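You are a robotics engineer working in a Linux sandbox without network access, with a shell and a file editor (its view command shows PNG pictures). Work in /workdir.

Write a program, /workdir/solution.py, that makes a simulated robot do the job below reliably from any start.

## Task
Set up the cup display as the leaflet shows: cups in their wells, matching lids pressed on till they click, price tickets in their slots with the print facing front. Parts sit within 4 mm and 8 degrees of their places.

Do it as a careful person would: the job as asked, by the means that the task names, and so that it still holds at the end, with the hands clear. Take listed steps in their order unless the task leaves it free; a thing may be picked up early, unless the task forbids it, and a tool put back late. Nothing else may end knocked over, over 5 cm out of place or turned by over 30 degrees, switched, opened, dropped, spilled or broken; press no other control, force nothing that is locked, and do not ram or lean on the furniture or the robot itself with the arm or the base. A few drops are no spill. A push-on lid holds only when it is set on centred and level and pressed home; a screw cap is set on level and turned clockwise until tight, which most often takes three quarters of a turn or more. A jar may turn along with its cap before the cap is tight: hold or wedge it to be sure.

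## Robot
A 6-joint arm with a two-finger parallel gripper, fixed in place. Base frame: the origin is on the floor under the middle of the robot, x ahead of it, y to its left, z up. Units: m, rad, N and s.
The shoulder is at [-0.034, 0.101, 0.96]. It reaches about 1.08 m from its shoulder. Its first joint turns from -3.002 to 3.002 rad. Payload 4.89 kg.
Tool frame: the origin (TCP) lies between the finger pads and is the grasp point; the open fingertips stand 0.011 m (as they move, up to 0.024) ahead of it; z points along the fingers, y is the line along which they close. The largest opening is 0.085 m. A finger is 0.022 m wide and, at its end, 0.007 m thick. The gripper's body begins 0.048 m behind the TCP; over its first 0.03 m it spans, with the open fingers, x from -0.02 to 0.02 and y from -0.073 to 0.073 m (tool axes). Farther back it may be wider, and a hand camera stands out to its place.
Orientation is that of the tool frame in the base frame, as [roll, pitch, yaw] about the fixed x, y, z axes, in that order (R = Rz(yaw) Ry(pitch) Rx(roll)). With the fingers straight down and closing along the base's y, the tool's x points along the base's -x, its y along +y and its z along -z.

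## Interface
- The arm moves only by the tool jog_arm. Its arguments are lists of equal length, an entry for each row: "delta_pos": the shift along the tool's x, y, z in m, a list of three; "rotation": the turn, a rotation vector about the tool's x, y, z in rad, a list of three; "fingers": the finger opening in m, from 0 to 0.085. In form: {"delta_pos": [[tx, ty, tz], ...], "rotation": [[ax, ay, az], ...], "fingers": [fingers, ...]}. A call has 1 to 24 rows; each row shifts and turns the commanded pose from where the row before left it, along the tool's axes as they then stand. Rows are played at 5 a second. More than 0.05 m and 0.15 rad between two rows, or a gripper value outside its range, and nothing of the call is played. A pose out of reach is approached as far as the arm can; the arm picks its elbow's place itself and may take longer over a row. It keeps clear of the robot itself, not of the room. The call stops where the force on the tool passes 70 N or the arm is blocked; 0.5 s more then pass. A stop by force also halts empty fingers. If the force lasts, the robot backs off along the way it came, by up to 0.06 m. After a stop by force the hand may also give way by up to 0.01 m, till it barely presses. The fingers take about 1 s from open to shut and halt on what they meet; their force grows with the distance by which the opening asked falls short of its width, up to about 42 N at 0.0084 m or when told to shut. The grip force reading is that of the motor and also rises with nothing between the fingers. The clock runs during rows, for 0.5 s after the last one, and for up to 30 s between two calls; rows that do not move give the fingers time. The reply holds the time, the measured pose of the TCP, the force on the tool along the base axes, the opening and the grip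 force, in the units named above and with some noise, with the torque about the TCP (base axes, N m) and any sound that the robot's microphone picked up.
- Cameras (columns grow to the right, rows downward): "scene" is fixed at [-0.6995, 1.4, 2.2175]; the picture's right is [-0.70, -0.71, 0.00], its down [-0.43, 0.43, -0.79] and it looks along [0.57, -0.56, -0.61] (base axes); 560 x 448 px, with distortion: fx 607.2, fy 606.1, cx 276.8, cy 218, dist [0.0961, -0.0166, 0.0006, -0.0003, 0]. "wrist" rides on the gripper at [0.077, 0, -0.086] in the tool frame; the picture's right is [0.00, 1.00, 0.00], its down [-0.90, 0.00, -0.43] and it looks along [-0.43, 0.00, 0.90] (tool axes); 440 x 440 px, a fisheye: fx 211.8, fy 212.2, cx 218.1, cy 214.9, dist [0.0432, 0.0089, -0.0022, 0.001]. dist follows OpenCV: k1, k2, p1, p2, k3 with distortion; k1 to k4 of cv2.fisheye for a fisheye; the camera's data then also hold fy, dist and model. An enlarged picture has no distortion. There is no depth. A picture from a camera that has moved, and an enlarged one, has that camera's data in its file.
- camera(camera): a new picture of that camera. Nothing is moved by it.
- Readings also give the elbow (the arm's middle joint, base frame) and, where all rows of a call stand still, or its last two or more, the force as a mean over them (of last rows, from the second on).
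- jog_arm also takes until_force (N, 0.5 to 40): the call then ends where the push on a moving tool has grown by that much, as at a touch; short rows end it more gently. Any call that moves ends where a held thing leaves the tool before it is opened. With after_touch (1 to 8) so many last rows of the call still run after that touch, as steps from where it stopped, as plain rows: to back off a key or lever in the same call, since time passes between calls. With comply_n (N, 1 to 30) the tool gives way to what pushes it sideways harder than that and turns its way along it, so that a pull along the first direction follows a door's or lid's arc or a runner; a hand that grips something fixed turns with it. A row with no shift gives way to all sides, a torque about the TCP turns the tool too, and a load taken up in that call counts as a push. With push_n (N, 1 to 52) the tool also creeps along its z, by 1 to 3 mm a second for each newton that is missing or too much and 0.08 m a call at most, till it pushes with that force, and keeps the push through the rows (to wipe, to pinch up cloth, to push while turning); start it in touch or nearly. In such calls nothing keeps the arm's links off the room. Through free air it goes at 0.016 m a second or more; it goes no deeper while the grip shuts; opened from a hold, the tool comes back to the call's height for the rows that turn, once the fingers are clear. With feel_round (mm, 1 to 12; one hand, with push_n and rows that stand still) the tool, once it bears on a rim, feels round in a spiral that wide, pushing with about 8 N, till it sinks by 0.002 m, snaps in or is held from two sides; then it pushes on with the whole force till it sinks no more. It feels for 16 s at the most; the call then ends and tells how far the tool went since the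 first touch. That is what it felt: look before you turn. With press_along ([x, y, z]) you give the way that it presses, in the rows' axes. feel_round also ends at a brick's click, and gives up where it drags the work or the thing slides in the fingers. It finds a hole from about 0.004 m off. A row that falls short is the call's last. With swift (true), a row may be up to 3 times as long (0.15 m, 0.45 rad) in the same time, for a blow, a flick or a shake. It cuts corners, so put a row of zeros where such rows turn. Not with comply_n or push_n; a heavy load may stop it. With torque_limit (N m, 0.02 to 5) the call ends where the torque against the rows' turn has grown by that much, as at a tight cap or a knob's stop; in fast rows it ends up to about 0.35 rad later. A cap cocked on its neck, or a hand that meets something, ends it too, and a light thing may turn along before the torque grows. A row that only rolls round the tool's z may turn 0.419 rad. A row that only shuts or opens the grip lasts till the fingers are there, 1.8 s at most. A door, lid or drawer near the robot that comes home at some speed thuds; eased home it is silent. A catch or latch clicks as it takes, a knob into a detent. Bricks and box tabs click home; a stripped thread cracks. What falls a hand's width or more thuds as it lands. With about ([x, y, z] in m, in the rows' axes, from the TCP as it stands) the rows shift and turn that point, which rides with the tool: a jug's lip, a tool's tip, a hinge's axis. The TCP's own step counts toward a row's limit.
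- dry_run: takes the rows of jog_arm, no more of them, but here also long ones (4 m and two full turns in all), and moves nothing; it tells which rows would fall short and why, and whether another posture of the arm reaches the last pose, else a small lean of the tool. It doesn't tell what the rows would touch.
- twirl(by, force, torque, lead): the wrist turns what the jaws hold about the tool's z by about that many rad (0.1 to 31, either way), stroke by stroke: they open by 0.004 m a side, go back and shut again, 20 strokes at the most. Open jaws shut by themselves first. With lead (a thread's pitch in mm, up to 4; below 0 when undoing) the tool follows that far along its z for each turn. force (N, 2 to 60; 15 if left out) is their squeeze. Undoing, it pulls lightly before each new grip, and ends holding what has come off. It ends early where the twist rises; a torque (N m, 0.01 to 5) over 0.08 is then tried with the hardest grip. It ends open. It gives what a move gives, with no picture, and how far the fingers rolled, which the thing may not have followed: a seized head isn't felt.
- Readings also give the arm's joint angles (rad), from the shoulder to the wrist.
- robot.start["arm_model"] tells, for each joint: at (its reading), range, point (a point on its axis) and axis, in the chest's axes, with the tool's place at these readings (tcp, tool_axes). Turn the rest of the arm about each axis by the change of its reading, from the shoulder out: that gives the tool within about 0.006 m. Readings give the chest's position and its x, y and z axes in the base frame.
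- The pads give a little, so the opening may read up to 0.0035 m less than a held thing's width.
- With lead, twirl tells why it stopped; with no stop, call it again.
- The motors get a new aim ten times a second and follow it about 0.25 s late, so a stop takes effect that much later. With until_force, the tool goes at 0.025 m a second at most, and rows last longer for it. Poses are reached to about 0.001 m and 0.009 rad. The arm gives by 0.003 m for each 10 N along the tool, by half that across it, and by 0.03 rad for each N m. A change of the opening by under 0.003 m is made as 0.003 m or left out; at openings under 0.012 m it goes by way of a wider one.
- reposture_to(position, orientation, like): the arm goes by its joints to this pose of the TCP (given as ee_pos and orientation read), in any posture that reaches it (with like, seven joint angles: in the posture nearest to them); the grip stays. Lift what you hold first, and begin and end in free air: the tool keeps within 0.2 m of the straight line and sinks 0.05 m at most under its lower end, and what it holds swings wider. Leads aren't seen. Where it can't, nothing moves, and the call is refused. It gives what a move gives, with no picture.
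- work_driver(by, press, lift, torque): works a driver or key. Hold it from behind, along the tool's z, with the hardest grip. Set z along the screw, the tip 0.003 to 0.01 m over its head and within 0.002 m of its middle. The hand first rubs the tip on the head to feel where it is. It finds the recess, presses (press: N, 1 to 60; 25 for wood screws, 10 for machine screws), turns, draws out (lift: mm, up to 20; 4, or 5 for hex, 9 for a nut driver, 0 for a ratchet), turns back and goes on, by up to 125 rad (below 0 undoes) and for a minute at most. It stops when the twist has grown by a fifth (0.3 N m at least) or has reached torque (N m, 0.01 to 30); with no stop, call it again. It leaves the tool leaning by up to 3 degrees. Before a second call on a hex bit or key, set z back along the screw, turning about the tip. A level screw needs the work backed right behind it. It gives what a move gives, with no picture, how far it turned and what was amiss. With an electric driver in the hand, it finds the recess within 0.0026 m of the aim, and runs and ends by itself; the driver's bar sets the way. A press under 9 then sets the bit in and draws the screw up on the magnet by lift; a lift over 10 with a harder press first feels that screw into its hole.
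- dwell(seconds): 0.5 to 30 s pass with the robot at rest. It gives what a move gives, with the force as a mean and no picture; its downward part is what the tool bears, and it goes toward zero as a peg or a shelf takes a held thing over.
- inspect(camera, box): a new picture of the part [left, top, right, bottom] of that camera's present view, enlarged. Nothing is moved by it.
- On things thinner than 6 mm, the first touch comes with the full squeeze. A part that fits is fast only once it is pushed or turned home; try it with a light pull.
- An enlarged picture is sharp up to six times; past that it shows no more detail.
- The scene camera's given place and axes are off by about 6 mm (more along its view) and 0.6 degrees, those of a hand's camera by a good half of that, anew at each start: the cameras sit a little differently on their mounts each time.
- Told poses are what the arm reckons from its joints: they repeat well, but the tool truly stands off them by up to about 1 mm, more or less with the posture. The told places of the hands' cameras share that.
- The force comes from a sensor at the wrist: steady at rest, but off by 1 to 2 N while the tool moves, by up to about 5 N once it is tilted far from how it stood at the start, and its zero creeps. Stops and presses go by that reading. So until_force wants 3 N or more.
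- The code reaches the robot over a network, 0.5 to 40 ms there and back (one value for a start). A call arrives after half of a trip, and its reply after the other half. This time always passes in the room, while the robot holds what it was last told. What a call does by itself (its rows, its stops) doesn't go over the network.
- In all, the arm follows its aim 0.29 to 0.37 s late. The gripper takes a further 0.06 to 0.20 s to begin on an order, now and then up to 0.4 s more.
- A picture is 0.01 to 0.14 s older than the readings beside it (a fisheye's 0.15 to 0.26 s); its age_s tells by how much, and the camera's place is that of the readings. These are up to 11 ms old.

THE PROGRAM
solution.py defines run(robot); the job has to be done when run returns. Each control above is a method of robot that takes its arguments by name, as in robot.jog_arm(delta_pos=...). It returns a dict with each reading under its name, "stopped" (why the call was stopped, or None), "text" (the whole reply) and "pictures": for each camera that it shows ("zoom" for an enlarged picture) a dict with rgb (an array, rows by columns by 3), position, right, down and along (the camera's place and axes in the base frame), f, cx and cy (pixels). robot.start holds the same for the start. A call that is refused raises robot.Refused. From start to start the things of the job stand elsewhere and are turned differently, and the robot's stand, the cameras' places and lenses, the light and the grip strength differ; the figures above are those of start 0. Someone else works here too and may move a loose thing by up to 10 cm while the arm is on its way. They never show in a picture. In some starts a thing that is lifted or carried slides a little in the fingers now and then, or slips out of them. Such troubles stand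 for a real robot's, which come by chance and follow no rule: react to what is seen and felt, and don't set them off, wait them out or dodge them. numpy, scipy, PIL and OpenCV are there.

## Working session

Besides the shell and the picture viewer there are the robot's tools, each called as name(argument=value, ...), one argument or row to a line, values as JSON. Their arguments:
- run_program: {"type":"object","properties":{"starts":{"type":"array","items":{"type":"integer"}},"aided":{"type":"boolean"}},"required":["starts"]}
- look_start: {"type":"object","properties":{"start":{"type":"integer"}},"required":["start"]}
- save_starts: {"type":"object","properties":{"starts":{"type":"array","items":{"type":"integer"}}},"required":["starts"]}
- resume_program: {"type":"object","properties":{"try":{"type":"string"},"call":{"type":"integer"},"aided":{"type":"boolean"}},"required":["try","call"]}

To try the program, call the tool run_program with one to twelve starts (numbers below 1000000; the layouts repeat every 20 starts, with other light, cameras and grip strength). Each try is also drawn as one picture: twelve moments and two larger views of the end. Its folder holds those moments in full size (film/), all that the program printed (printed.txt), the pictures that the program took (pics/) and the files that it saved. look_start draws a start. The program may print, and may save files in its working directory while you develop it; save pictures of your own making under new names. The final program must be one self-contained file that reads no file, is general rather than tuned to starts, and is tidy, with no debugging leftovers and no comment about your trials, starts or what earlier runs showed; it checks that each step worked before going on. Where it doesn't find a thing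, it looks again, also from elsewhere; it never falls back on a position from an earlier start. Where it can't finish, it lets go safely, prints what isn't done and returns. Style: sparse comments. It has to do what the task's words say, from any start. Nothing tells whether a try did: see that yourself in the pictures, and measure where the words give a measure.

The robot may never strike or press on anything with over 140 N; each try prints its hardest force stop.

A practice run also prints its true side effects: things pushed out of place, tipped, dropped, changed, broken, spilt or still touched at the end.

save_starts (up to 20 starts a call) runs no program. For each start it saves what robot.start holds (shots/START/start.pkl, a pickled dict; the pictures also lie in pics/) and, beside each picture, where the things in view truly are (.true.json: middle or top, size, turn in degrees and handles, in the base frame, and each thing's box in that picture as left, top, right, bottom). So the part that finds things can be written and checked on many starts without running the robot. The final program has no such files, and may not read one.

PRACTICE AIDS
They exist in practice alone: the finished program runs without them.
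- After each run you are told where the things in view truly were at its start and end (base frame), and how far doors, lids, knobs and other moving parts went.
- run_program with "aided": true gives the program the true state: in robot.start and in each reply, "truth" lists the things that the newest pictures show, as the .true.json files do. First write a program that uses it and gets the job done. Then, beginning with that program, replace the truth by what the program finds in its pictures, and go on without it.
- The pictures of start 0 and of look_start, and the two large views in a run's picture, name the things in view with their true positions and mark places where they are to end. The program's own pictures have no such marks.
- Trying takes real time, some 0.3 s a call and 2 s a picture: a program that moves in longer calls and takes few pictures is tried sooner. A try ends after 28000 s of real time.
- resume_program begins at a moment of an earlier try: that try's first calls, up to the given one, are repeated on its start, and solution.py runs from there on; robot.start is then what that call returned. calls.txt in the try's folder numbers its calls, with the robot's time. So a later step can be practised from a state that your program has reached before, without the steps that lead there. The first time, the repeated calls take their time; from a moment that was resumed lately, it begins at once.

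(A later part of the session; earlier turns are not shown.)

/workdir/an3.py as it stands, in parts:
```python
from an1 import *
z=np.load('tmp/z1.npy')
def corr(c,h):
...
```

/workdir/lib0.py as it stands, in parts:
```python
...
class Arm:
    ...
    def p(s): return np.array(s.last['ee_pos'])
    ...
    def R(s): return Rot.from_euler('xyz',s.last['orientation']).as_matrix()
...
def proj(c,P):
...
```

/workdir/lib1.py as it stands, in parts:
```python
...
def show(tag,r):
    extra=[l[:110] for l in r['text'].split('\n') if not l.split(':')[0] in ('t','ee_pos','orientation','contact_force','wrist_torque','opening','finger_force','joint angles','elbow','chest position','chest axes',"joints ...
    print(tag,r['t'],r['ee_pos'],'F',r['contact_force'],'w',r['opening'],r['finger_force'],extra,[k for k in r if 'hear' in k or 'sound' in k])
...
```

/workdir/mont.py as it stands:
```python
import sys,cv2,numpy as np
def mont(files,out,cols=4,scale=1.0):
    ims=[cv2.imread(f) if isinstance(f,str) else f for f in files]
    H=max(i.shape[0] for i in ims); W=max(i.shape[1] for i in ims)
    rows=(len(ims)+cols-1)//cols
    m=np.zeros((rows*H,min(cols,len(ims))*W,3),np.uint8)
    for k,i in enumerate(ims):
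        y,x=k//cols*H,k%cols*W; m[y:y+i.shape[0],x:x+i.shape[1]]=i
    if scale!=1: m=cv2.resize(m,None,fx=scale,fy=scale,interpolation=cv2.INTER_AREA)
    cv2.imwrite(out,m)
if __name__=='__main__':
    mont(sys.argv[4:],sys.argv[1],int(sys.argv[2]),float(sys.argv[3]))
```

View /workdir/tmp/a.png

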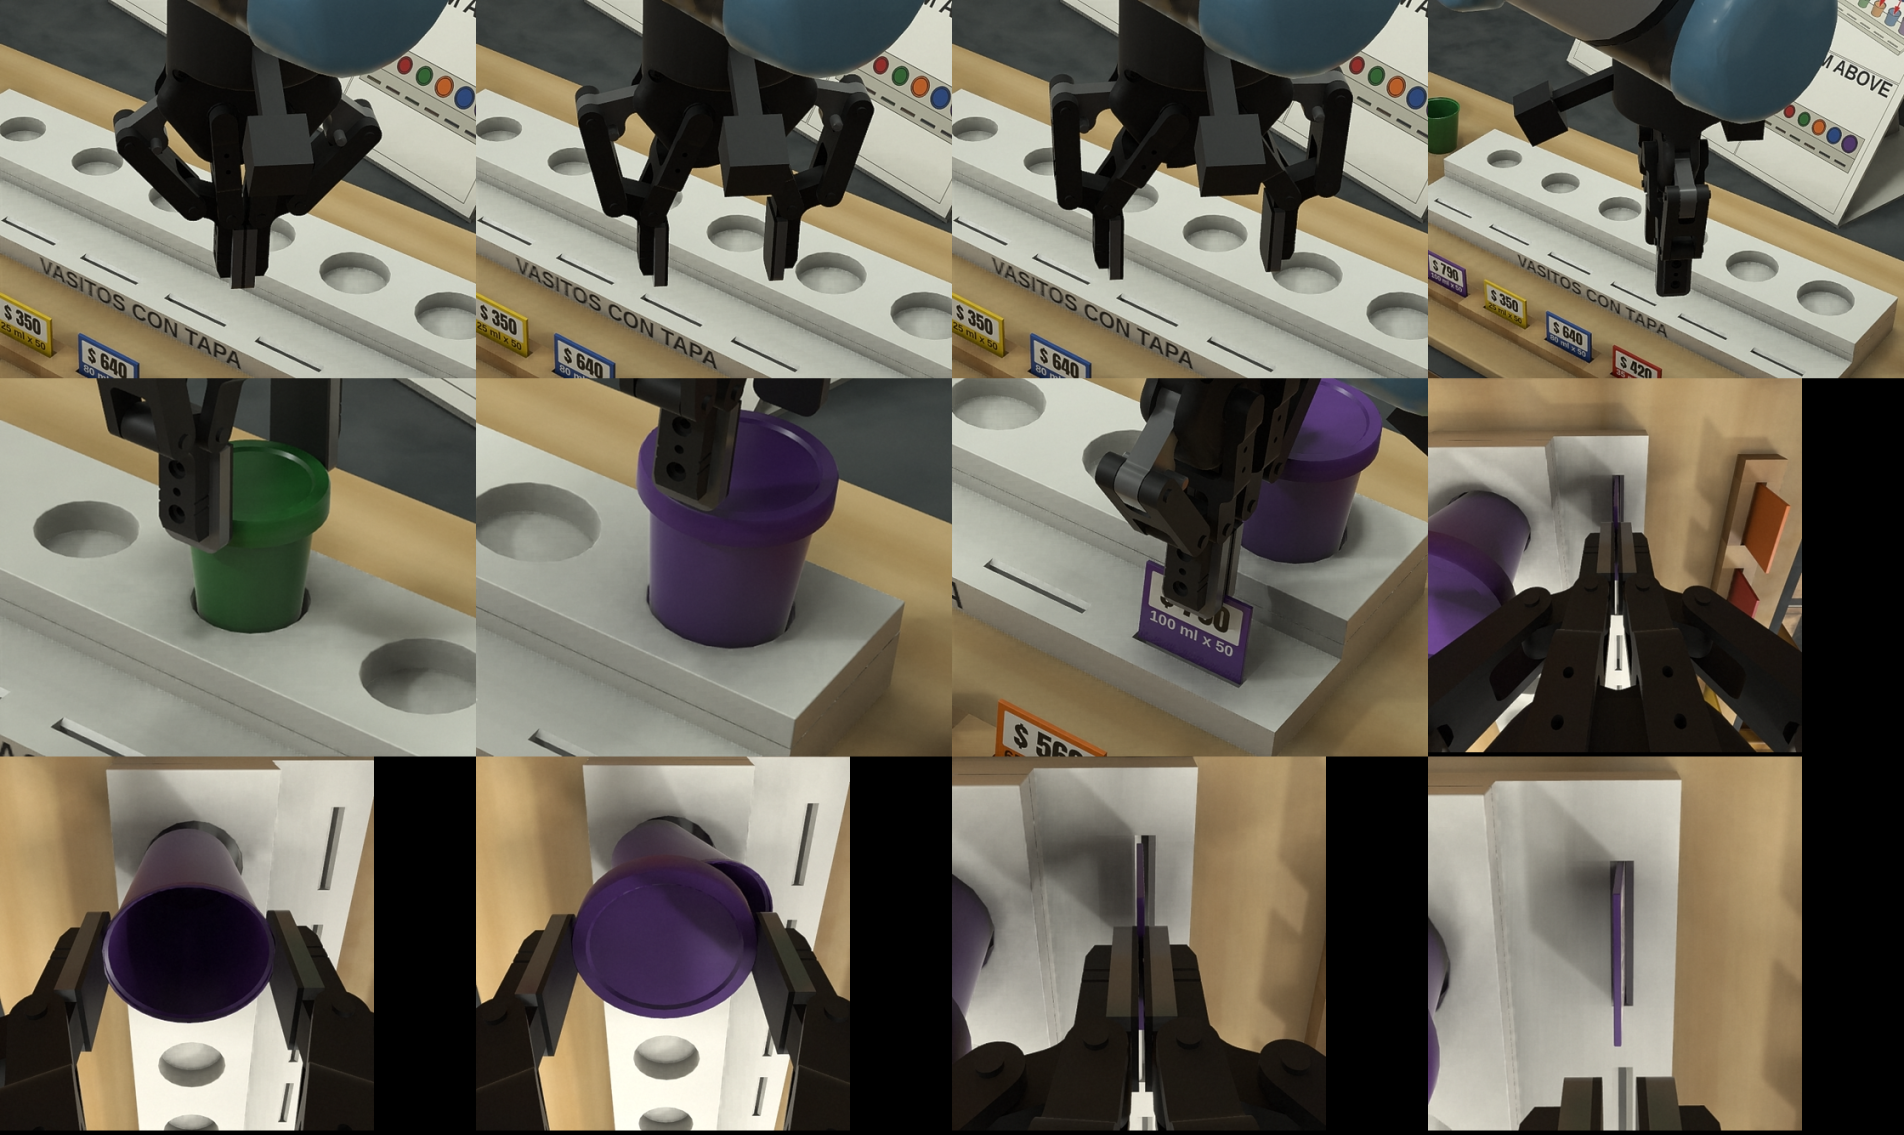

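```bash
cd /workdir; cat > an4.py <<'EOF'
import pickle,json,numpy as np,cv2
from lib0 import proj
# colour statistics over the saved starts
out={}
for s in range(20):
    d=pickle.load(open(f'shots/{s}/start.pkl','rb')); 
    T={}
    for c in ['scene','wrist']:
        for t in json.load(open(f'shots/{s}/pics/000_{c}.true.json'))['things']: T[t['name']]=t
    off=np.array(T['red price ticket']['centre'])-[0.567,0.034,0.752]
    c=d['pictures']['wrist']; hsv=cv2.cvtColor(c['rgb'].astype(np.float32)/255,cv2.COLOR_RGB2HSV)
    pts={n[0]+n.split()[-1][0]:t['centre'] for n,t in T.items() if 'ticket' not in n}
    pts['bl']=off+[0.565,-0.143,0.74];pts['pl']=off+[0.652,-0.228,0.74]
    pts['wood']=off+[0.605,0.1,0.732]; pts['white']=off+[0.67,0.0,0.747]
    row=[]
    for k in ['wood','white','yc','yl','oc','ol','rc','rl','gl','bl','pl']:
        u=proj(c,pts[k])[0].round().astype(int)
        if (u>3).all() and (u<436).all() and np.hypot(*(u-217))<215 and u[1]<260:
            v=np.median(hsv[u[1]-1:u[1]+2,u[0]-1:u[0]+2].reshape(-1,3),0); row.append('%s %3d %2d %3d'%(k,v[0],v[1]*100,v[2]*100))
    print(s,'|'.join(row))
EOF
python3 an4.py; R=runs/007_start1; python3 mont.py tmp/a.png 6 0.6 $R/cup?0_zoom.png $R/cup?1_zoom.png $R/lid?0_zoom.png; python3 - <<'EOF'
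import pickle,cv2,numpy as np
from mont import mont
ims=[]
for s in range(20):
    d=pickle.load(open(f'/workdir/shots/{s}/start.pkl','rb')); ims.append(d['pictures']['wrist']['rgb'][40:330,:,::-1])
mont(ims,'/workdir/tmp/b.png',5,0.8)
EOF
```

```text
0 wood  39 32  68|oc  23 99  25|rc   1 80  22|bl 219 75  67
1 wood  36 37  87|white  59  3 100|yl  47 72  93|ol  28 74 100|rl   2 76  87|gl 120 38  66|bl 221 29  86|pl 271 45  63
2 wood  34 38  84|yl  48 74  92|gl  47 26   9|bl 219 62  67
3 wood  36 37  84|yc  37 75  47|yl  48 81  95|rc   8 77  47|gl 122 51  59|bl 219 65  74
4 wood  37 32  86|white  75  1  89|yl  48 79  84|ol  27 79  98|rl   1 77  78|gl 124 48  52|bl 220 59  74|pl 267 53  57
5 wood  40 38  70|white  78  5  89|oc  22 85  32|rc   3 70  40|gl 120 52  46|bl 222 58  52
6 wood  38 31  94|white 179  0 100|yc  47 92  47|yl  54 83 100|oc  22 77  45|ol  31 79 100|rc   1 49  45|rl   2 80  84|gl 126 55  64|bl 218 72  80|pl 267 57  65
7 yl  51 61  93|oc  22 84  65|rc   8 76  52|bl 218 69  78
8 wood  37 41  67|yl  48 84  85|oc  22 91  30|rc   2 77  28|gl 121 53  46|bl 217 71  57|pl 271 54  49
9 yl  55 78  78|bl 219 77  69
10 wood  39 33  67|white  86  4  74|yc  43 75  39|yl  50 80  81|ol  27 78  89|rc   3 94  23|rl   2 77  65|gl 124 43  46|bl 220 54  61|pl 268 47  43
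11 wood  37 40  72|white  56  7  89|yc  43 88  54|yl  48 83  87|oc  23 79  60|rc   5 70  50|gl 120 51  49|bl 217 70  61|pl 271 54  51
12 wood  35 37  74|white  34  3  82|yc  44 93  27|yl  47 83  77|oc  20 89  27|ol  25 84  86|rc   0 57  21|rl   2 81  67|gl 123 53  48|bl 218 71  64|pl 269 58  53
13 
14 wood  37 38  72|white  46  7  84|yc  42 99  33|yl  47 84  81|oc  18 99  32|ol  26 85  86|rc   0 99  20|rl   2 81  67|gl 120 52  47|bl 218 68  56|pl 271 53  49
15 
16 rc   8 77  55
17 
18 wood  39 35  90|white  38  4  96|yc  46 83  53|oc  21 73  50|ol  26 30  99|rc   4 33  51|gl 117 51  56
19 wood  33 32  81|white  39  1  95|yc  39 82  44|yl  49 79  97|oc  21 83  57|rc   5 76  45|gl 125 51  57|bl 220 68  74|pl 268 53  64
```

View /workdir/tmp/a.png

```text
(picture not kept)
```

View /workdir/tmp/b.png

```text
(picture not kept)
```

```bash
cd /workdir; mkdir -p src; cat > src/a_head.py <<'EOF'
"""Sets up the cup display: cups into their wells, lids onto the cups, price tickets into their slots."""
from dataclasses import dataclass, replace

import cv2
import numpy as np
from scipy.ndimage import gaussian_filter1d
from scipy.optimize import least_squares
from scipy.spatial.transform import Rotation

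# The leaflet's order, from left to right as seen from the front.
COLOURS = ("yellow", "red", "green", "orange", "blue", "purple")
HUES = (48, 2, 122, 22, 219, 269)
LEAST_SATURATION = (0.60, 0.45, 0.28, 0.50, 0.30, 0.26)

CUP_HEIGHT = (0.0340, 0.0392, 0.0444, 0.0496, 0.0548, 0.0600)
CUP_RADIUS = (0.0184, 0.0201, 0.0220, 0.0238, 0.0255, 0.0272)
CUP_FOOT = (0.0143, 0.0155, 0.0170, 0.0184, 0.0195, 0.0205)
RIM_TUBE = 0.001
LID_OVERHANG, LID_HEIGHT, LID_ABOVE_RIM = 0.003, 0.009, 0.004
TICKET = np.array([0.002, 0.044, 0.036])
RACK_TOP, RACK_FLOOR = 0.012, 0.002

# Stand frame: origin on the board under the middle of the wells, x to the back, y to the left.
WELL_RADIUS = (0.0163, 0.0175, 0.0190, 0.0204, 0.0215, 0.0225)
PITCH, HALF_LENGTH = 0.06782, 0.2144
FRONT, SLOT_X, STEP_X, BACK = -0.0859, -0.0700, -0.0359, 0.0359
LOWER_TIER, UPPER_TIER = 0.015, 0.034
WELL_DEPTH, SLOT_DEPTH, SLOT_HALF_LENGTH = 0.012, 0.010, 0.0229
USUAL_BOARD_HEIGHT = 0.732

UP = np.array([0.0, 0.0, 1.0])
FINGERS_DOWN = np.diag([-1.0, 1.0, -1.0])
WIDE_OPEN = 0.085


class Trouble(Exception):
    """A step did not work."""


def turn(vector):
    return Rotation.from_rotvec(vector).as_matrix()


def turn_vector(matrix):
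    return Rotation.from_matrix(matrix).as_rotvec()


def unit(v):
    return v / (np.linalg.norm(v, axis=-1, keepdims=True) + 1e-12)


def wrap(angle):
    return (angle + np.pi) % (2 * np.pi) - np.pi


def ring(radius, z, count=48):
    a = np.linspace(0, 2 * np.pi, count, endpoint=False)
    return np.stack([radius * np.cos(a), radius * np.sin(a), np.full(count, z)], 1)


def corners(xs, ys, zs):
    return np.array([[x, y, z] for x in xs for y in ys for z in zs])


def hand_axes(yaw, lean=0.0):
    """Fingers down, turned by yaw, and leaning so that they point away from the camera's side."""
    return turn(UP * yaw) @ turn([0, -lean, 0]) @ FINGERS_DOWN


@dataclass(frozen=True)
class Pose:
    p: np.ndarray
    R: np.ndarray

    def __call__(self, points):
        return np.asarray(points) @ self.R.T + self.p

    def __matmul__(self, other):
        return Pose(self(other.p), self.R @ other.R)

    @property
    def inverse(self):
        return Pose(-self.R.T @ self.p, self.R.T)

    @property
    def yaw(self):
        return np.arctan2(self.R[1, 0], self.R[0, 0])

    @property
    def tilt(self):
        return np.arccos(np.clip(self.R[2, 2], -1, 1))

    def shifted(self, shift):
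        return Pose(self.p + shift, self.R)

    def nudged(self, twist):
        return Pose(self.p + twist[:3], turn(twist[3:]) @ self.R)

    def twist_to(self, other):
        return np.r_[other.p - self.p, turn_vector(other.R @ self.R.T)]


def upright(p, yaw=0.0):
    return Pose(np.array(p, float), turn(UP * yaw))


def tip_reach(opening):
    """How far the fingertips stand ahead of the TCP."""
    return np.sqrt(0.0575 ** 2 - (opening / 2 - 0.0057) ** 2) - 0.0335


def hand_pieces(opening):
    """The hand as convex pieces in the tool frame."""
    tip, y = tip_reach(opening), opening / 2
    swing = np.clip(opening / WIDE_OPEN, 0, 1)
    knuckle_y, knuckle_z = 0.062 + 0.011 * np.sin(swing * np.pi / 2), -0.062 - 0.024 * swing
    profiles = [
        (0.0110, [(y, tip), (y + 0.007, tip), (y + 0.0145, tip - 0.005), (y + 0.0145, tip - 0.038), (y, tip - 0.038)]),
        (0.0135, [(y + 0.004, tip - 0.038), (y + 0.014, tip - 0.031), (y + 0.031, tip - 0.033),
                  (knuckle_y, knuckle_z), (knuckle_y - 0.014, knuckle_z - 0.006), (y + 0.004, tip - 0.05)]),
        (0.0195, [(y + 0.002, tip - 0.042), (y + 0.012, tip - 0.040), (0.019, -0.078), (0.007, -0.078)])]
    pieces = [np.array([[x, side * py, pz] for x in (-half, half) for py, pz in profile])
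              for half, profile in profiles for side in (-1, 1)]
    return pieces + [np.vstack([corners((-0.02, 0.02), (-0.03, 0.03), (-0.048,)), ring(0.038, -0.08, 12)])]


class Part:
    """A cup, lid or ticket. Its frame is at its middle with z up; a ticket's print faces -x."""

    def __init__(self, kind, index):
        self.kind, self.index = kind, index
        self.name = f"{COLOURS[index]} {kind}"
        self.pose = None
        self.floor = -np.inf
        self.placed = False
        if kind == "cup":
            self.radius, self.height = CUP_RADIUS[index], CUP_HEIGHT[index]
            tube = [(self.radius - RIM_TUBE * (1 - np.cos(a)), self.height / 2 - RIM_TUBE * (1 - np.sin(a)))
                    for a in np.radians([-45, 0, 45, 90])]
            self.points = np.vstack([ring(CUP_FOOT[index], -self.height / 2)] + [ring(r, z) for r, z in tube])
        elif kind == "lid":
            self.radius, self.height = CUP_RADIUS[index] + LID_OVERHANG, LID_HEIGHT
            self.points = np.vstack([ring(self.radius, -LID_HEIGHT / 2), ring(self.radius, LID_HEIGHT / 2 - 0.001),
                                     ring(self.radius - 0.0005, LID_HEIGHT / 2)])
        else:
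            self.radius, self.height = TICKET[1] / 2, TICKET[2]
            self.points = corners(*[(-s / 2, s / 2) for s in TICKET])
        self.width = TICKET[0] if kind == "ticket" else 2 * self.radius


EOF
cat > src/b_vision.py <<'EOF'
class View:
    """A picture with its camera. The mount is the correction of the camera's told pose."""

    def __init__(self, picture, mount=np.zeros(6), hand=None, opening=WIDE_OPEN, wood_hue=37.0):
        self.picture, self.hand, self.opening, self.wood_hue = picture, hand, opening, wood_hue
        self.rgb = np.asarray(picture["rgb"])[..., :3].astype(np.float32)
        self.size = np.array(self.rgb.shape[1::-1])
        self.focal = np.array([picture["f"], picture.get("fy", picture["f"])])
        self.centre = np.array([picture["cx"], picture["cy"]]) - 0.5
        axes = Rotation.from_matrix(np.stack([picture[k] for k in ("right", "down", "along")], 1)).as_matrix()
        self.told = Pose(np.array(picture["position"], float), axes)
        self.remount(mount)
        self._labels = self._hand_mask = None

    def remount(self, mount):
        self.camera = self.told @ Pose(mount[:3], turn(mount[3:]))

    def project(self, points):
        return self.project_local((np.asarray(points) - self.camera.p) @ self.camera.R)

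    def project_local(self, q):
        k = self.picture.get("dist")
        if self.picture.get("model") == "fisheye":
            angle = np.arctan2(np.linalg.norm(q[..., :2], axis=-1), q[..., 2])[..., None]
            xy = unit(q[..., :2]) * angle * (1 + sum(c * angle ** (2 * i + 2) for i, c in enumerate(k)))
        else:
            xy = q[..., :2] / np.maximum(q[..., 2:], 1e-3)
            if k is not None:
                r2 = (xy ** 2).sum(-1, keepdims=True)
                xy = xy * (1 + k[0] * r2 + k[1] * r2 ** 2)
        return xy * self.focal + self.centre

    def ray(self, pixels):
        xy = (np.asarray(pixels) - self.centre) / self.focal
        return np.concatenate([xy, np.ones(xy.shape[:-1] + (1,))], -1) @ self.camera.R.T

    def on_level(self, pixels, z):
        ray = self.ray(pixels)
        return self.camera.p + ray * (z - self.camera.p[2]) / np.minimum(ray[..., 2:], -1e-3)

    def scale(self, point):
        """Pixels per metre at this point."""
        return self.focal[0] / max((point - self.camera.p) @ self.camera.R[:, 2], 0.02)

    def inside(self, pixels, border=2):
        return ((pixels >= border) & (pixels <= self.size - 1 - border)).all(-1)

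    def sample(self, image, pixels):
        grid = np.clip(pixels, -1e4, 1e4).astype(np.float32)
        grid = grid[:, None] if grid.ndim == 2 else grid
        values = cv2.remap(image, grid, None, cv2.INTER_LINEAR, borderMode=cv2.BORDER_REPLICATE)
        return values.reshape(pixels.shape[:-1] + image.shape[2:])

    def silhouette(self, *solids, grow=0):
        mask = np.zeros(self.rgb.shape[:2], np.uint8)
        for points in solids:
            pixels = np.clip(self.project(points), -2e4, 2e4)
            cv2.fillConvexPoly(mask, cv2.convexHull(np.round(pixels * 8).astype(np.int32)), 1, shift=3)
        return cv2.dilate(mask, np.ones((2 * grow + 1,) * 2, np.uint8)) if grow else mask

    @property
    def hand_mask(self):
        if self._hand_mask is None:
            pieces = [] if self.hand is None else [self.hand(piece) for piece in hand_pieces(self.opening)]
            self._hand_mask = self.silhouette(*pieces, grow=int(self.focal[0] * 0.005) + 1)
        return self._hand_mask

    @property
    def labels(self):
        """For each pixel the index of its colour, or -1 for wood, white, grey and black."""
        if self._labels is None:
            hue, saturation, value = cv2.split(cv2.cvtColor(cv2.GaussianBlur(self.rgb, (0, 0), 0.8) / 255,
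                                                            cv2.COLOR_RGB2HSV))
            saturation = saturation * value / (value + 0.01)

            def distance(shade, low, high):
                angle = np.radians(hue - shade)
                along = saturation * np.cos(angle)
                return np.hypot(saturation * np.sin(angle), along - np.clip(along, low, high))

            cast = (self.wood_hue - 37) * np.array([1, 0, 0, 0.5, 0, 0])
            distances = [distance(self.wood_hue, -0.05, 0.56)]
            distances += [distance(h + c, low, 1) for h, c, low in zip(HUES, cast, LEAST_SATURATION)]
            self._labels = np.where(value > 0.07, np.argmin(distances, 0) - 1, -1)
        return self._labels

    def blobs(self, index, least_area):
        """The patches of one colour, with their holes filled."""
        mask = cv2.morphologyEx((self.labels == index).astype(np.uint8), cv2.MORPH_CLOSE, np.ones((3, 3), np.uint8))
        contours = cv2.findContours(mask, cv2.RETR_EXTERNAL, cv2.CHAIN_APPROX_NONE)[0]
        filled = (cv2.drawContours(np.zeros_like(mask), [c], 0, 1, -1) for c in contours if len(c) > 12)
        return [blob for blob in filled if blob.sum() >= least_area]

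    def region(self, index):
        return sum(self.blobs(index, 12), np.zeros(self.rgb.shape[:2], np.uint8))

    def edges(self, pixels, normals, reach, channel=None):
        """Offset along each normal, and strength, of the best edge: any change of colour, or a rise in one channel."""
        steps = np.arange(-reach - 2, reach + 2.01, 0.5)
        line = pixels[:, None] + steps[:, None] * normals[:, None]
        across = normals[:, None, ::-1] * [1, -1]
        profile = sum(self.sample(self.rgb, line + k * across) for k in (-1.5, 0, 1.5)) / 3
        slope = 2 * gaussian_filter1d(profile, 1.6, axis=1, order=1)[:, 3:-3]
        if channel is None:
            slope = np.linalg.norm(slope - 0.6 * slope.mean(2, keepdims=True), axis=2)
        else:
            slope = slope[..., channel]
        middle = slope[:, 1:-1]
        peaks = np.where((middle >= slope[:, :-2]) & (middle > slope[:, 2:]), middle, 0)
        steps, rows = steps[4:-4], np.arange(len(pixels))
        best = (peaks / (1 + (steps / reach) ** 2)).argmax(1)
        a, b, c = (slope[rows, best + i] for i in range(3))
        return steps[best] + 0.25 * np.clip((a - c) / np.minimum(a - 2 * b + c, -1e-6), -1, 1), peaks[rows, best]


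def outline(view, part, pose, hidden=None, count=160):
    """Visible points of a part's outline, in its own frame, with their pixels and outward normals."""
    points = pose(part.points)
    sunk = points[:, 2] < part.floor
    points[sunk, 2] = part.floor
    pixels = view.project(points)
    order = cv2.convexHull(pixels.astype(np.float32), returnPoints=False)[:, 0]
    start, end = order, np.roll(order, -1)
    sides = pixels[end] - pixels[start]
    lengths = np.linalg.norm(sides, axis=1) + 1e-9
    travelled = (np.arange(count) + 0.5) / count * lengths.sum()
    side = np.minimum(np.searchsorted(np.cumsum(lengths), travelled), len(order) - 1)
    share = 1 - (np.cumsum(lengths)[side] - travelled) / lengths[side]
    world = points[start[side]] + share[:, None] * (points[end[side]] - points[start[side]])
    normals = unit(sides[side][:, ::-1] * [1, -1])
    at = view.project(world)
    normals *= np.sign(((at - pixels.mean(0)) * normals).sum(1, keepdims=True))
    seen = view.inside(at, 4) & ~(sunk[start[side]] & sunk[end[side]])
    seen &= view.sample(view.hand_mask if hidden is None else hidden, at) == 0
    return pose.inverse(world[seen]), at[seen], normals[seen]


def mouth(view, part, pose, hidden=None):
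    """The near inner edge of a cup's rim, bright against the dark inside; normals point out of the opening."""
    local = ring(part.radius - 1.7 * RIM_TUBE, part.height / 2 - 0.3 * RIM_TUBE)
    eye = unit(pose.inverse(view.camera.p))
    local = local[(unit(local[:, :2]) @ unit(eye[:2]) > 0.45) & (eye[2] > 0.5)]
    at = view.project(pose(local))
    along = unit(view.project(pose(local + 1e-3 * np.cross(UP, local))) - at)
    normals = along[:, ::-1] * [1, -1]
    normals *= np.sign(((at - view.project(pose(UP * part.height / 2))) * normals).sum(1, keepdims=True))
    if not len(at):
        return local, at, normals
    seen = view.inside(at, 4) & (view.sample(view.hand_mask if hidden is None else hidden, at) == 0)
    return local[seen], at[seen], normals[seen]


@dataclass
class Fit:
    pose: Pose
    support: float
    shown: float


def fit_outline(part, pose, views, spread, axes=np.eye(3), prior=None, hidden=None, reaches=(6, 4, 2.5, 2, 2)):
    """Lays a part's outline on the edges in the views. Spread: how far it may shift and turn about the axes."""
    prior = prior or pose
    hidden = hidden or [None] * len(views)
    basis = np.kron(np.eye(2), axes.T) / np.array(spread)[:, None]
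    support = shown = 0.0
    for reach in reaches:
        rows, offsets, total = [], [], 0
        for view, mask in zip(views, hidden):
            features = [(outline(view, part, pose, mask), None)]
            if part.kind == "cup":
                features.append((mouth(view, part, pose, mask), int(np.argmax(colour_of(part)))))
            for (local, at, normals), channel in features:
                if not len(at):
                    continue
                offset, strength = view.edges(at, normals, reach, channel)
                world = pose(local)
                gradient = np.stack([((view.project(world + 1e-5 * e) - at) * normals).sum(1) for e in np.eye(3)], 1) / 1e-5
                found = strength > 1.8
                rows.append(np.hstack([gradient, np.cross(world - pose.p, gradient)])[found])
                offsets.append(offset[found])
                total += len(at)
        if total < 20 or sum(map(len, offsets)) < 8:
            return Fit(pose, 0.0, 0.0)
        rows, offsets, twist = np.vstack(rows), np.concatenate(offsets), np.zeros(6)
        for width in np.geomspace(reach, reach / 4, 6):
            weights = 0.5 / (1 + ((offsets - rows @ twist) / width) ** 2) ** 2
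            twist = np.linalg.solve((rows.T * weights) @ rows + basis.T @ basis,
                                    (rows.T * weights) @ offsets + basis.T @ basis @ pose.twist_to(prior))
        pose = pose.nudged(twist)
        support, shown = (abs(offsets - rows @ twist) < 1).sum() / total, total / 160 / len(views)
    return Fit(pose, support, shown)


def colour_of(part):
    return cv2.cvtColor(np.float32([[[HUES[part.index], 1, 1]]]), cv2.COLOR_HSV2RGB)[0, 0]


EOF
cat > t1.py <<'EOF'
exec(open('src/a_head.py').read()+open('src/b_vision.py').read())
import pickle,time
from mont import mont
mount=np.load('tmp/z1.npy')[-6:]
def V(n,R='runs/007_start1/',w=0.085):
    d=pickle.load(open(R+n+'.pkl','rb')); return View(d['pictures']['zoom'],mount,Pose(*d['ee']),w)
def draw(v,part,pose,lab=False):
    im=v.rgb.astype(np.uint8)[...,::-1].copy()
    if lab: im[v.labels==part.index]//=2
    im[(v.hand_mask>0)&(np.indices(im.shape[:2]).sum(0)%4==0)]=(0,255,0)
    pts=[outline(v,part,pose)[1]]+([mouth(v,part,pose)[1]] if part.kind=='cup' else [])
    for u in np.vstack(pts): cv2.circle(im,tuple((u*16).astype(int)),12,(255,255,255),-1,cv2.LINE_AA,4)
    return im
CUPS=dict(y=[0.636,0.472],r=[0.57,0.407],g=[0.74,0.407],o=[0.57,0.49],b=[0.74,0.49],p=[0.655,0.407])
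LIDS=dict(y=[0.565,-0.228],r=[0.739,-0.228],g=[0.652,-0.143],o=[0.739,-0.143],b=[0.565,-0.143],p=[0.652,-0.228])
if __name__=='__main__':
  np.set_printoptions(precision=2,suppress=True,linewidth=150)
  ims=[]
  for kind,D in (('cup',CUPS),('lid',LIDS)):
    for i,k in enumerate('yrgobp'):
        part=Part(kind,i); vs=[V(f'{kind}{k}{j}') for j in (0,1)]
        p0=upright([*D[k],0.732+part.height/2]); t=time.time()
        f=fit_outline(part,p0,vs,[.01,.01,.002,1e-3,1e-3,1e-3],reaches=(12,8,5,3,2,2)); t=time.time()-t
        s=''
        for v in vs:
            l,at,n=outline(v,part,f.pose); o,st=v.edges(at,n,5); sc=v.scale(f.pose.p)
            top=(l[:,2]>part.height/2-0.0021)&(st>1.8); bot=(l[:,2]<-part.height/2+0.001)&(st>1.8)
            s+=' top %.2f bot %.2f (%d)'%(np.median(o[top])/sc*1e3,np.median(o[bot])/sc*1e3 if bot.any() else 0,bot.sum())
            if kind=='cup':
                l,at,n=mouth(v,part,f.pose); o,st=v.edges(at,n,5,int(np.argmax(colour_of(part)))); s+=' mouth %.2f'%(np.median(o)/sc*1e3)
            g=fit_outline(part,f.pose,[v],[.01,.01,.003,1e-3,1e-3,1e-3]); s+=' '+str((g.pose.p-f.pose.p)*1e3)
        print(part.name,(f.pose.p-p0.p)*1e3,'%.2f %.2f %.2fs'%(f.support,f.shown,t),s)
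        if kind=='cup' or i in(0,3): ims.append(draw(vs[0],part,f.pose,True))
  mont(ims,'tmp/a.png',4)
EOF
python3 t1.py
```

```text
yellow cup [ 0.78 -0.11  0.99] 0.82 1.11 0.05s  top -0.02 bot -0.11 (36) mouth 0.67 [ 0.27 -0.01 -0.52] top 0.00 bot -0.03 (36) mouth 0.67 [-0.01  0.14 -0.23]
red cup [ 0.76 -0.12 -0.16] 0.62 1.11 0.03s  top 0.05 bot -0.33 (35) mouth 0.97 [ 0.54  0.07 -0.5 ] top -0.11 bot -0.05 (35) mouth 0.43 [-0.14  0.33 -0.76]
green cup [ 0.9  -0.14  0.16] 0.67 1.11 0.03s  top -0.16 bot -0.22 (34) mouth 0.57 [ 0.36 -0.12 -0.87] top 0.01 bot -0.27 (34) mouth 0.38 [ 0.02  0.39 -0.52]
orange cup [ 0.58 -0.28  1.56] 0.81 1.11 0.03s  top -0.00 bot -0.05 (33) mouth 0.56 [-0.03 -0.01 -0.  ] top 0.02 bot 0.16 (33) mouth 0.83 [ 0.06 -0.26  0.46]
blue cup [ 0.78 -0.06  0.55] 0.82 1.11 0.03s  top -0.01 bot -0.07 (30) mouth 0.38 [ 0.12  0.01 -0.17] top -0.02 bot 0.07 (31) mouth 0.50 [-0.03 -0.01 -0.  ]
purple cup [ 0.76 -0.21  0.1 ] 0.76 1.11 0.03s  top -0.03 bot 0.00 (27) mouth 0.07 [ 0.24  0.01 -0.33] top -0.05 bot 0.02 (27) mouth 0.08 [-0.04  0.2  -0.29]
yellow lid [ 0.42  0.18 -0.22] 0.93 1.00 0.02s  top 0.02 bot 0.02 (65) [-0.01 -0.04  0.13] top -0.06 bot -0.06 (65) [ 0.2  -0.01 -0.44]
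red lid [ 0.31  0.52 -0.84] 0.57 1.00 0.02s  top -0.05 bot -0.08 (67) [ 0.05  0.27 -0.52] top 0.16 bot -0.36 (53) [ 0.98 -0.94 -1.2 ]
green lid [ 0.73  0.07 -0.78] 0.63 1.00 0.02s  top -0.09 bot -0.10 (67) [-0.18  0.4  -0.86] top -0.09 bot -0.21 (64) [ 0.52 -0.32 -1.01]
orange lid [ 0.53 -0.22 -0.07] 0.93 1.00 0.02s  top 0.01 bot -0.01 (61) [0.04 0.   0.05] top -0.03 bot 0.03 (61) [-0.04 -0.03  0.03]
blue lid [ 0.57  0.18 -0.58] 0.56 1.00 0.02s  top -0.16 bot -0.11 (61) [-0.3   0.42 -0.98] top -0.16 bot -0.25 (61) [ 0.49 -0.29 -0.91]
purple lid [ 0.79  0.46 -1.2 ] 0.51 1.00 0.03s  top -0.23 bot -0.12 (61) [-0.35  0.52 -1.25] top -0.19 bot -0.30 (61) [ 0.71 -0.38 -1.4 ]
```

View /workdir/tmp/a.png

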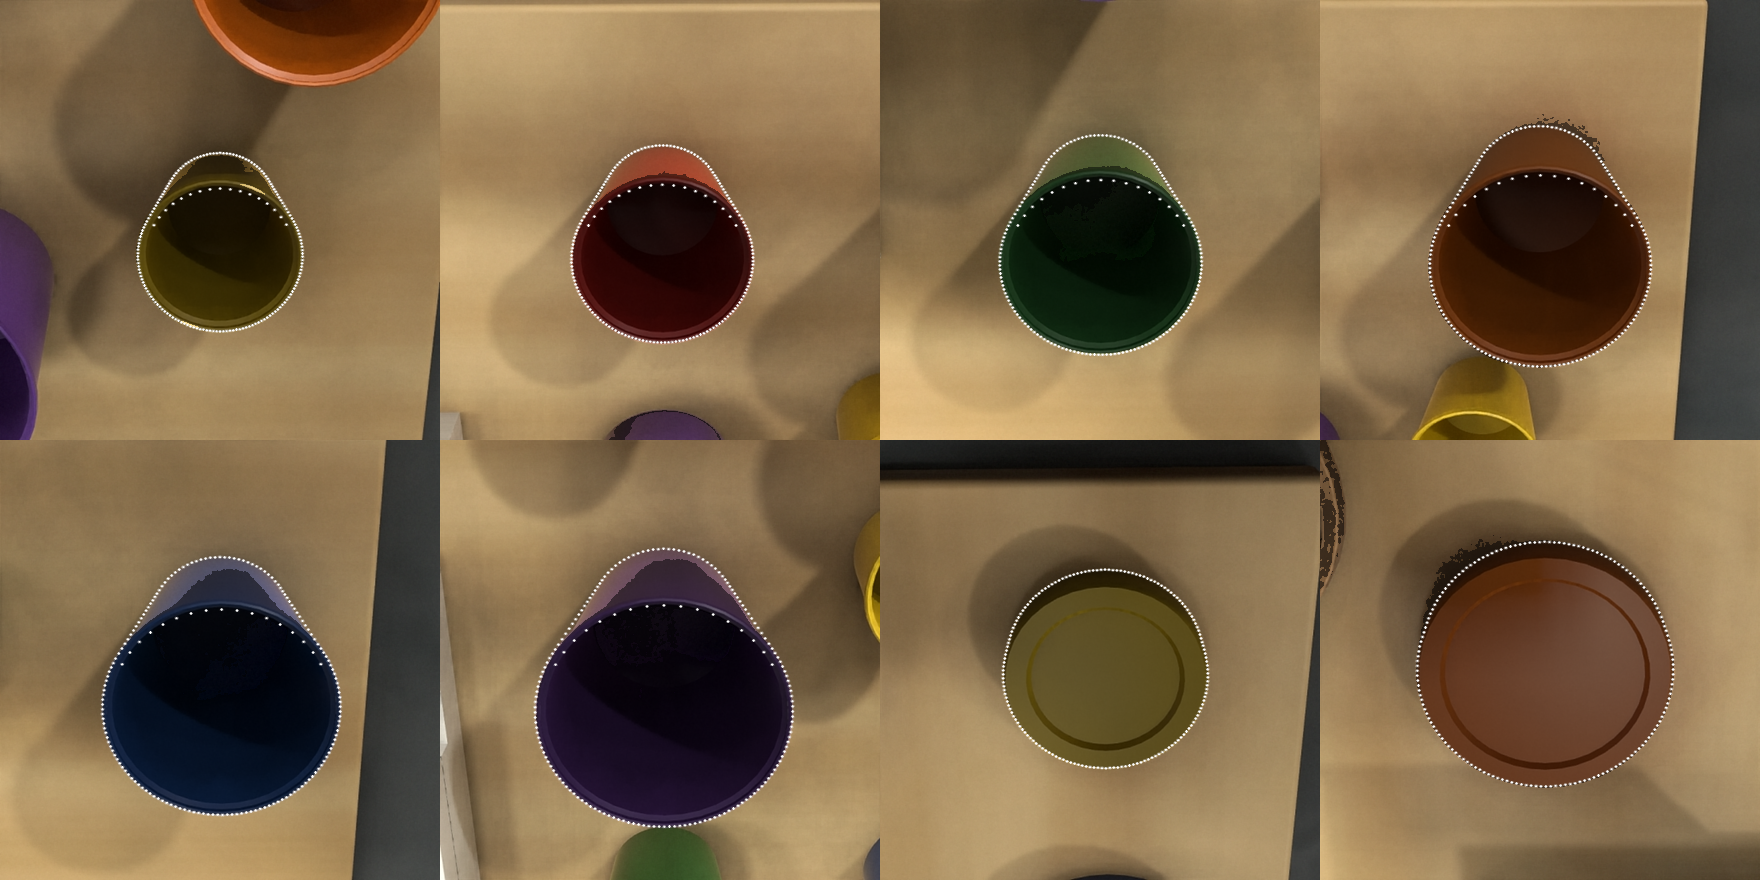

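```bash
cd /workdir; cat > t2.py <<'EOF'
from t1 import *
import t1
np.set_printoptions(precision=2,suppress=True,linewidth=150)
for gamma in (1,2.2):
  print('gamma',gamma)
  for kind,D in (('cup',CUPS),('lid',LIDS)):
    for i,k in enumerate('yrgobp'):
        part=Part(kind,i); vs=[V(f'{kind}{k}{j}') for j in (0,1)]
        for v in vs: v.rgb=255*(v.rgb/255)**gamma
        pose=fit_outline(part,upright([*D[k],0.732+part.height/2]),vs,[.01,.01,.002,1e-3,1e-3,1e-3],reaches=(12,8,5,3,2,2)).pose
        A=[];b=[]
        for v in vs:
            fs=[(outline(v,part,pose),None)]+([(mouth(v,part,pose),int(np.argmax(colour_of(part))))] if kind=='cup' else [])
            for (l,at,n),ch in fs:
                o,st=v.edges(at,n,5,ch); w=pose(l)
                g=np.stack([((v.project(w+1e-5*e)-at)*n).sum(1) for e in np.eye(3)],1)/1e-5
                s=(l[:,2]+part.height/2)/part.height; rad=(g[:,:2]*unit(l[:,:2])).sum(1)
                m=float(ch is not None)
                A.append(np.stack([g[:,0],g[:,1],g[:,2]*s,rad*s*(1-m),rad*(1-s)*(1-m),rad*m,g[:,2]*(1-s)],1)[st>1]); b.append(o[st>1])
        A=np.vstack(A);b=np.concatenate(b)
        x=least_squares(lambda x:np.r_[A@x/1e3-b,x[5]*.01,(x[6]+(pose.p[2]-part.height/2-0.732)*1e3)*.3],np.zeros(7),loss='cauchy',f_scale=.4).x
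        print(part.name,'xy',pose.p[:2]*1e3+x[:2],'top z %.2f foot z %.2f R %.2f foot %.2f mouth in by %.2f'%((pose.p[2]+part.height/2)*1e3+x[2]-732,(pose.p[2]-part.height/2)*1e3+x[6]-732,part.radius*1e3+x[3],(CUP_FOOT[i] if kind=='cup' else part.radius)*1e3+x[4],1.7+x[3]-x[5]),'mad %.2f'%np.median(abs(A@x/1e3-b)))
EOF
python3 t2.py
```

```text
gamma 1
yellow cup xy [636.78 471.85] top z 34.98 foot z -0.30 R 18.42 foot 13.82 mouth in by 1.12 mad 0.23
red cup xy [570.72 406.81] top z 39.49 foot z -0.59 R 19.91 foot 15.08 mouth in by 1.08 mad 0.50
green cup xy [740.83 406.79] top z 44.61 foot z -0.97 R 21.95 foot 16.43 mouth in by 1.28 mad 0.35
orange cup xy [570.59 489.7 ] top z 51.02 foot z -0.44 R 23.88 foot 17.92 mouth in by 1.16 mad 0.29
blue cup xy [740.78 489.93] top z 55.43 foot z -1.19 R 25.48 foot 19.06 mouth in by 1.28 mad 0.20
purple cup xy [655.76 406.81] top z 60.50 foot z -0.65 R 26.99 foot 20.34 mouth in by 1.33 mad 0.22
yellow lid xy [ 565.39 -227.82] top z 9.04 foot z -0.43 R 21.28 foot 21.31 mouth in by 1.58 mad 0.22
red lid xy [ 739.34 -228.  ] top z 9.43 foot z 0.28 R 22.80 foot 22.87 mouth in by 1.40 mad 0.43
green lid xy [ 652.51 -143.21] top z 8.93 foot z -1.25 R 24.74 foot 24.49 mouth in by 1.44 mad 0.17
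orange lid xy [ 739.54 -143.2 ] top z 9.03 foot z -0.27 R 26.74 foot 26.79 mouth in by 1.64 mad 0.23
blue lid xy [ 565.31 -143.12] top z 9.10 foot z -0.88 R 28.23 foot 28.02 mouth in by 1.43 mad 0.21
purple lid xy [ 652.45 -227.94] top z 8.63 foot z -1.32 R 29.81 foot 29.62 mouth in by 1.31 mad 0.19
gamma 2.2
yellow cup xy [636.73 471.86] top z 35.09 foot z -0.32 R 18.34 foot 13.79 mouth in by 1.04 mad 0.31
red cup xy [570.56 407.09] top z 39.06 foot z -1.91 R 19.65 foot 15.09 mouth in by 0.49 mad 0.51
green cup xy [740.8 406.8] top z 44.68 foot z -0.97 R 21.99 foot 16.42 mouth in by 1.27 mad 0.34
orange cup xy [570.71 489.84] top z 51.07 foot z -0.29 R 23.73 foot 18.09 mouth in by 0.99 mad 0.43
blue cup xy [740.78 489.93] top z 55.44 foot z -1.94 R 25.50 foot 18.89 mouth in by 1.34 mad 0.28
purple cup xy [655.77 406.8 ] top z 60.46 foot z -0.71 R 27.00 foot 20.34 mouth in by 1.19 mad 0.26
yellow lid xy [ 565.37 -227.81] top z 9.08 foot z -0.17 R 21.26 foot 21.38 mouth in by 1.56 mad 0.27
red lid xy [ 739.12 -228.12] top z 10.34 foot z -0.14 R 22.46 foot 22.60 mouth in by 1.06 mad 0.33
green lid xy [ 652.52 -143.21] top z 8.95 foot z -1.29 R 24.79 foot 24.53 mouth in by 1.49 mad 0.16
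orange lid xy [ 739.55 -143.17] top z 9.16 foot z -0.22 R 26.66 foot 26.85 mouth in by 1.56 mad 0.28
blue lid xy [ 565.3  -143.12] top z 9.10 foot z -0.87 R 28.29 foot 28.06 mouth in by 1.49 mad 0.24
purple lid xy [ 652.45 -227.93] top z 8.61 foot z -1.34 R 29.84 foot 29.63 mouth in by 1.34 mad 0.18
```

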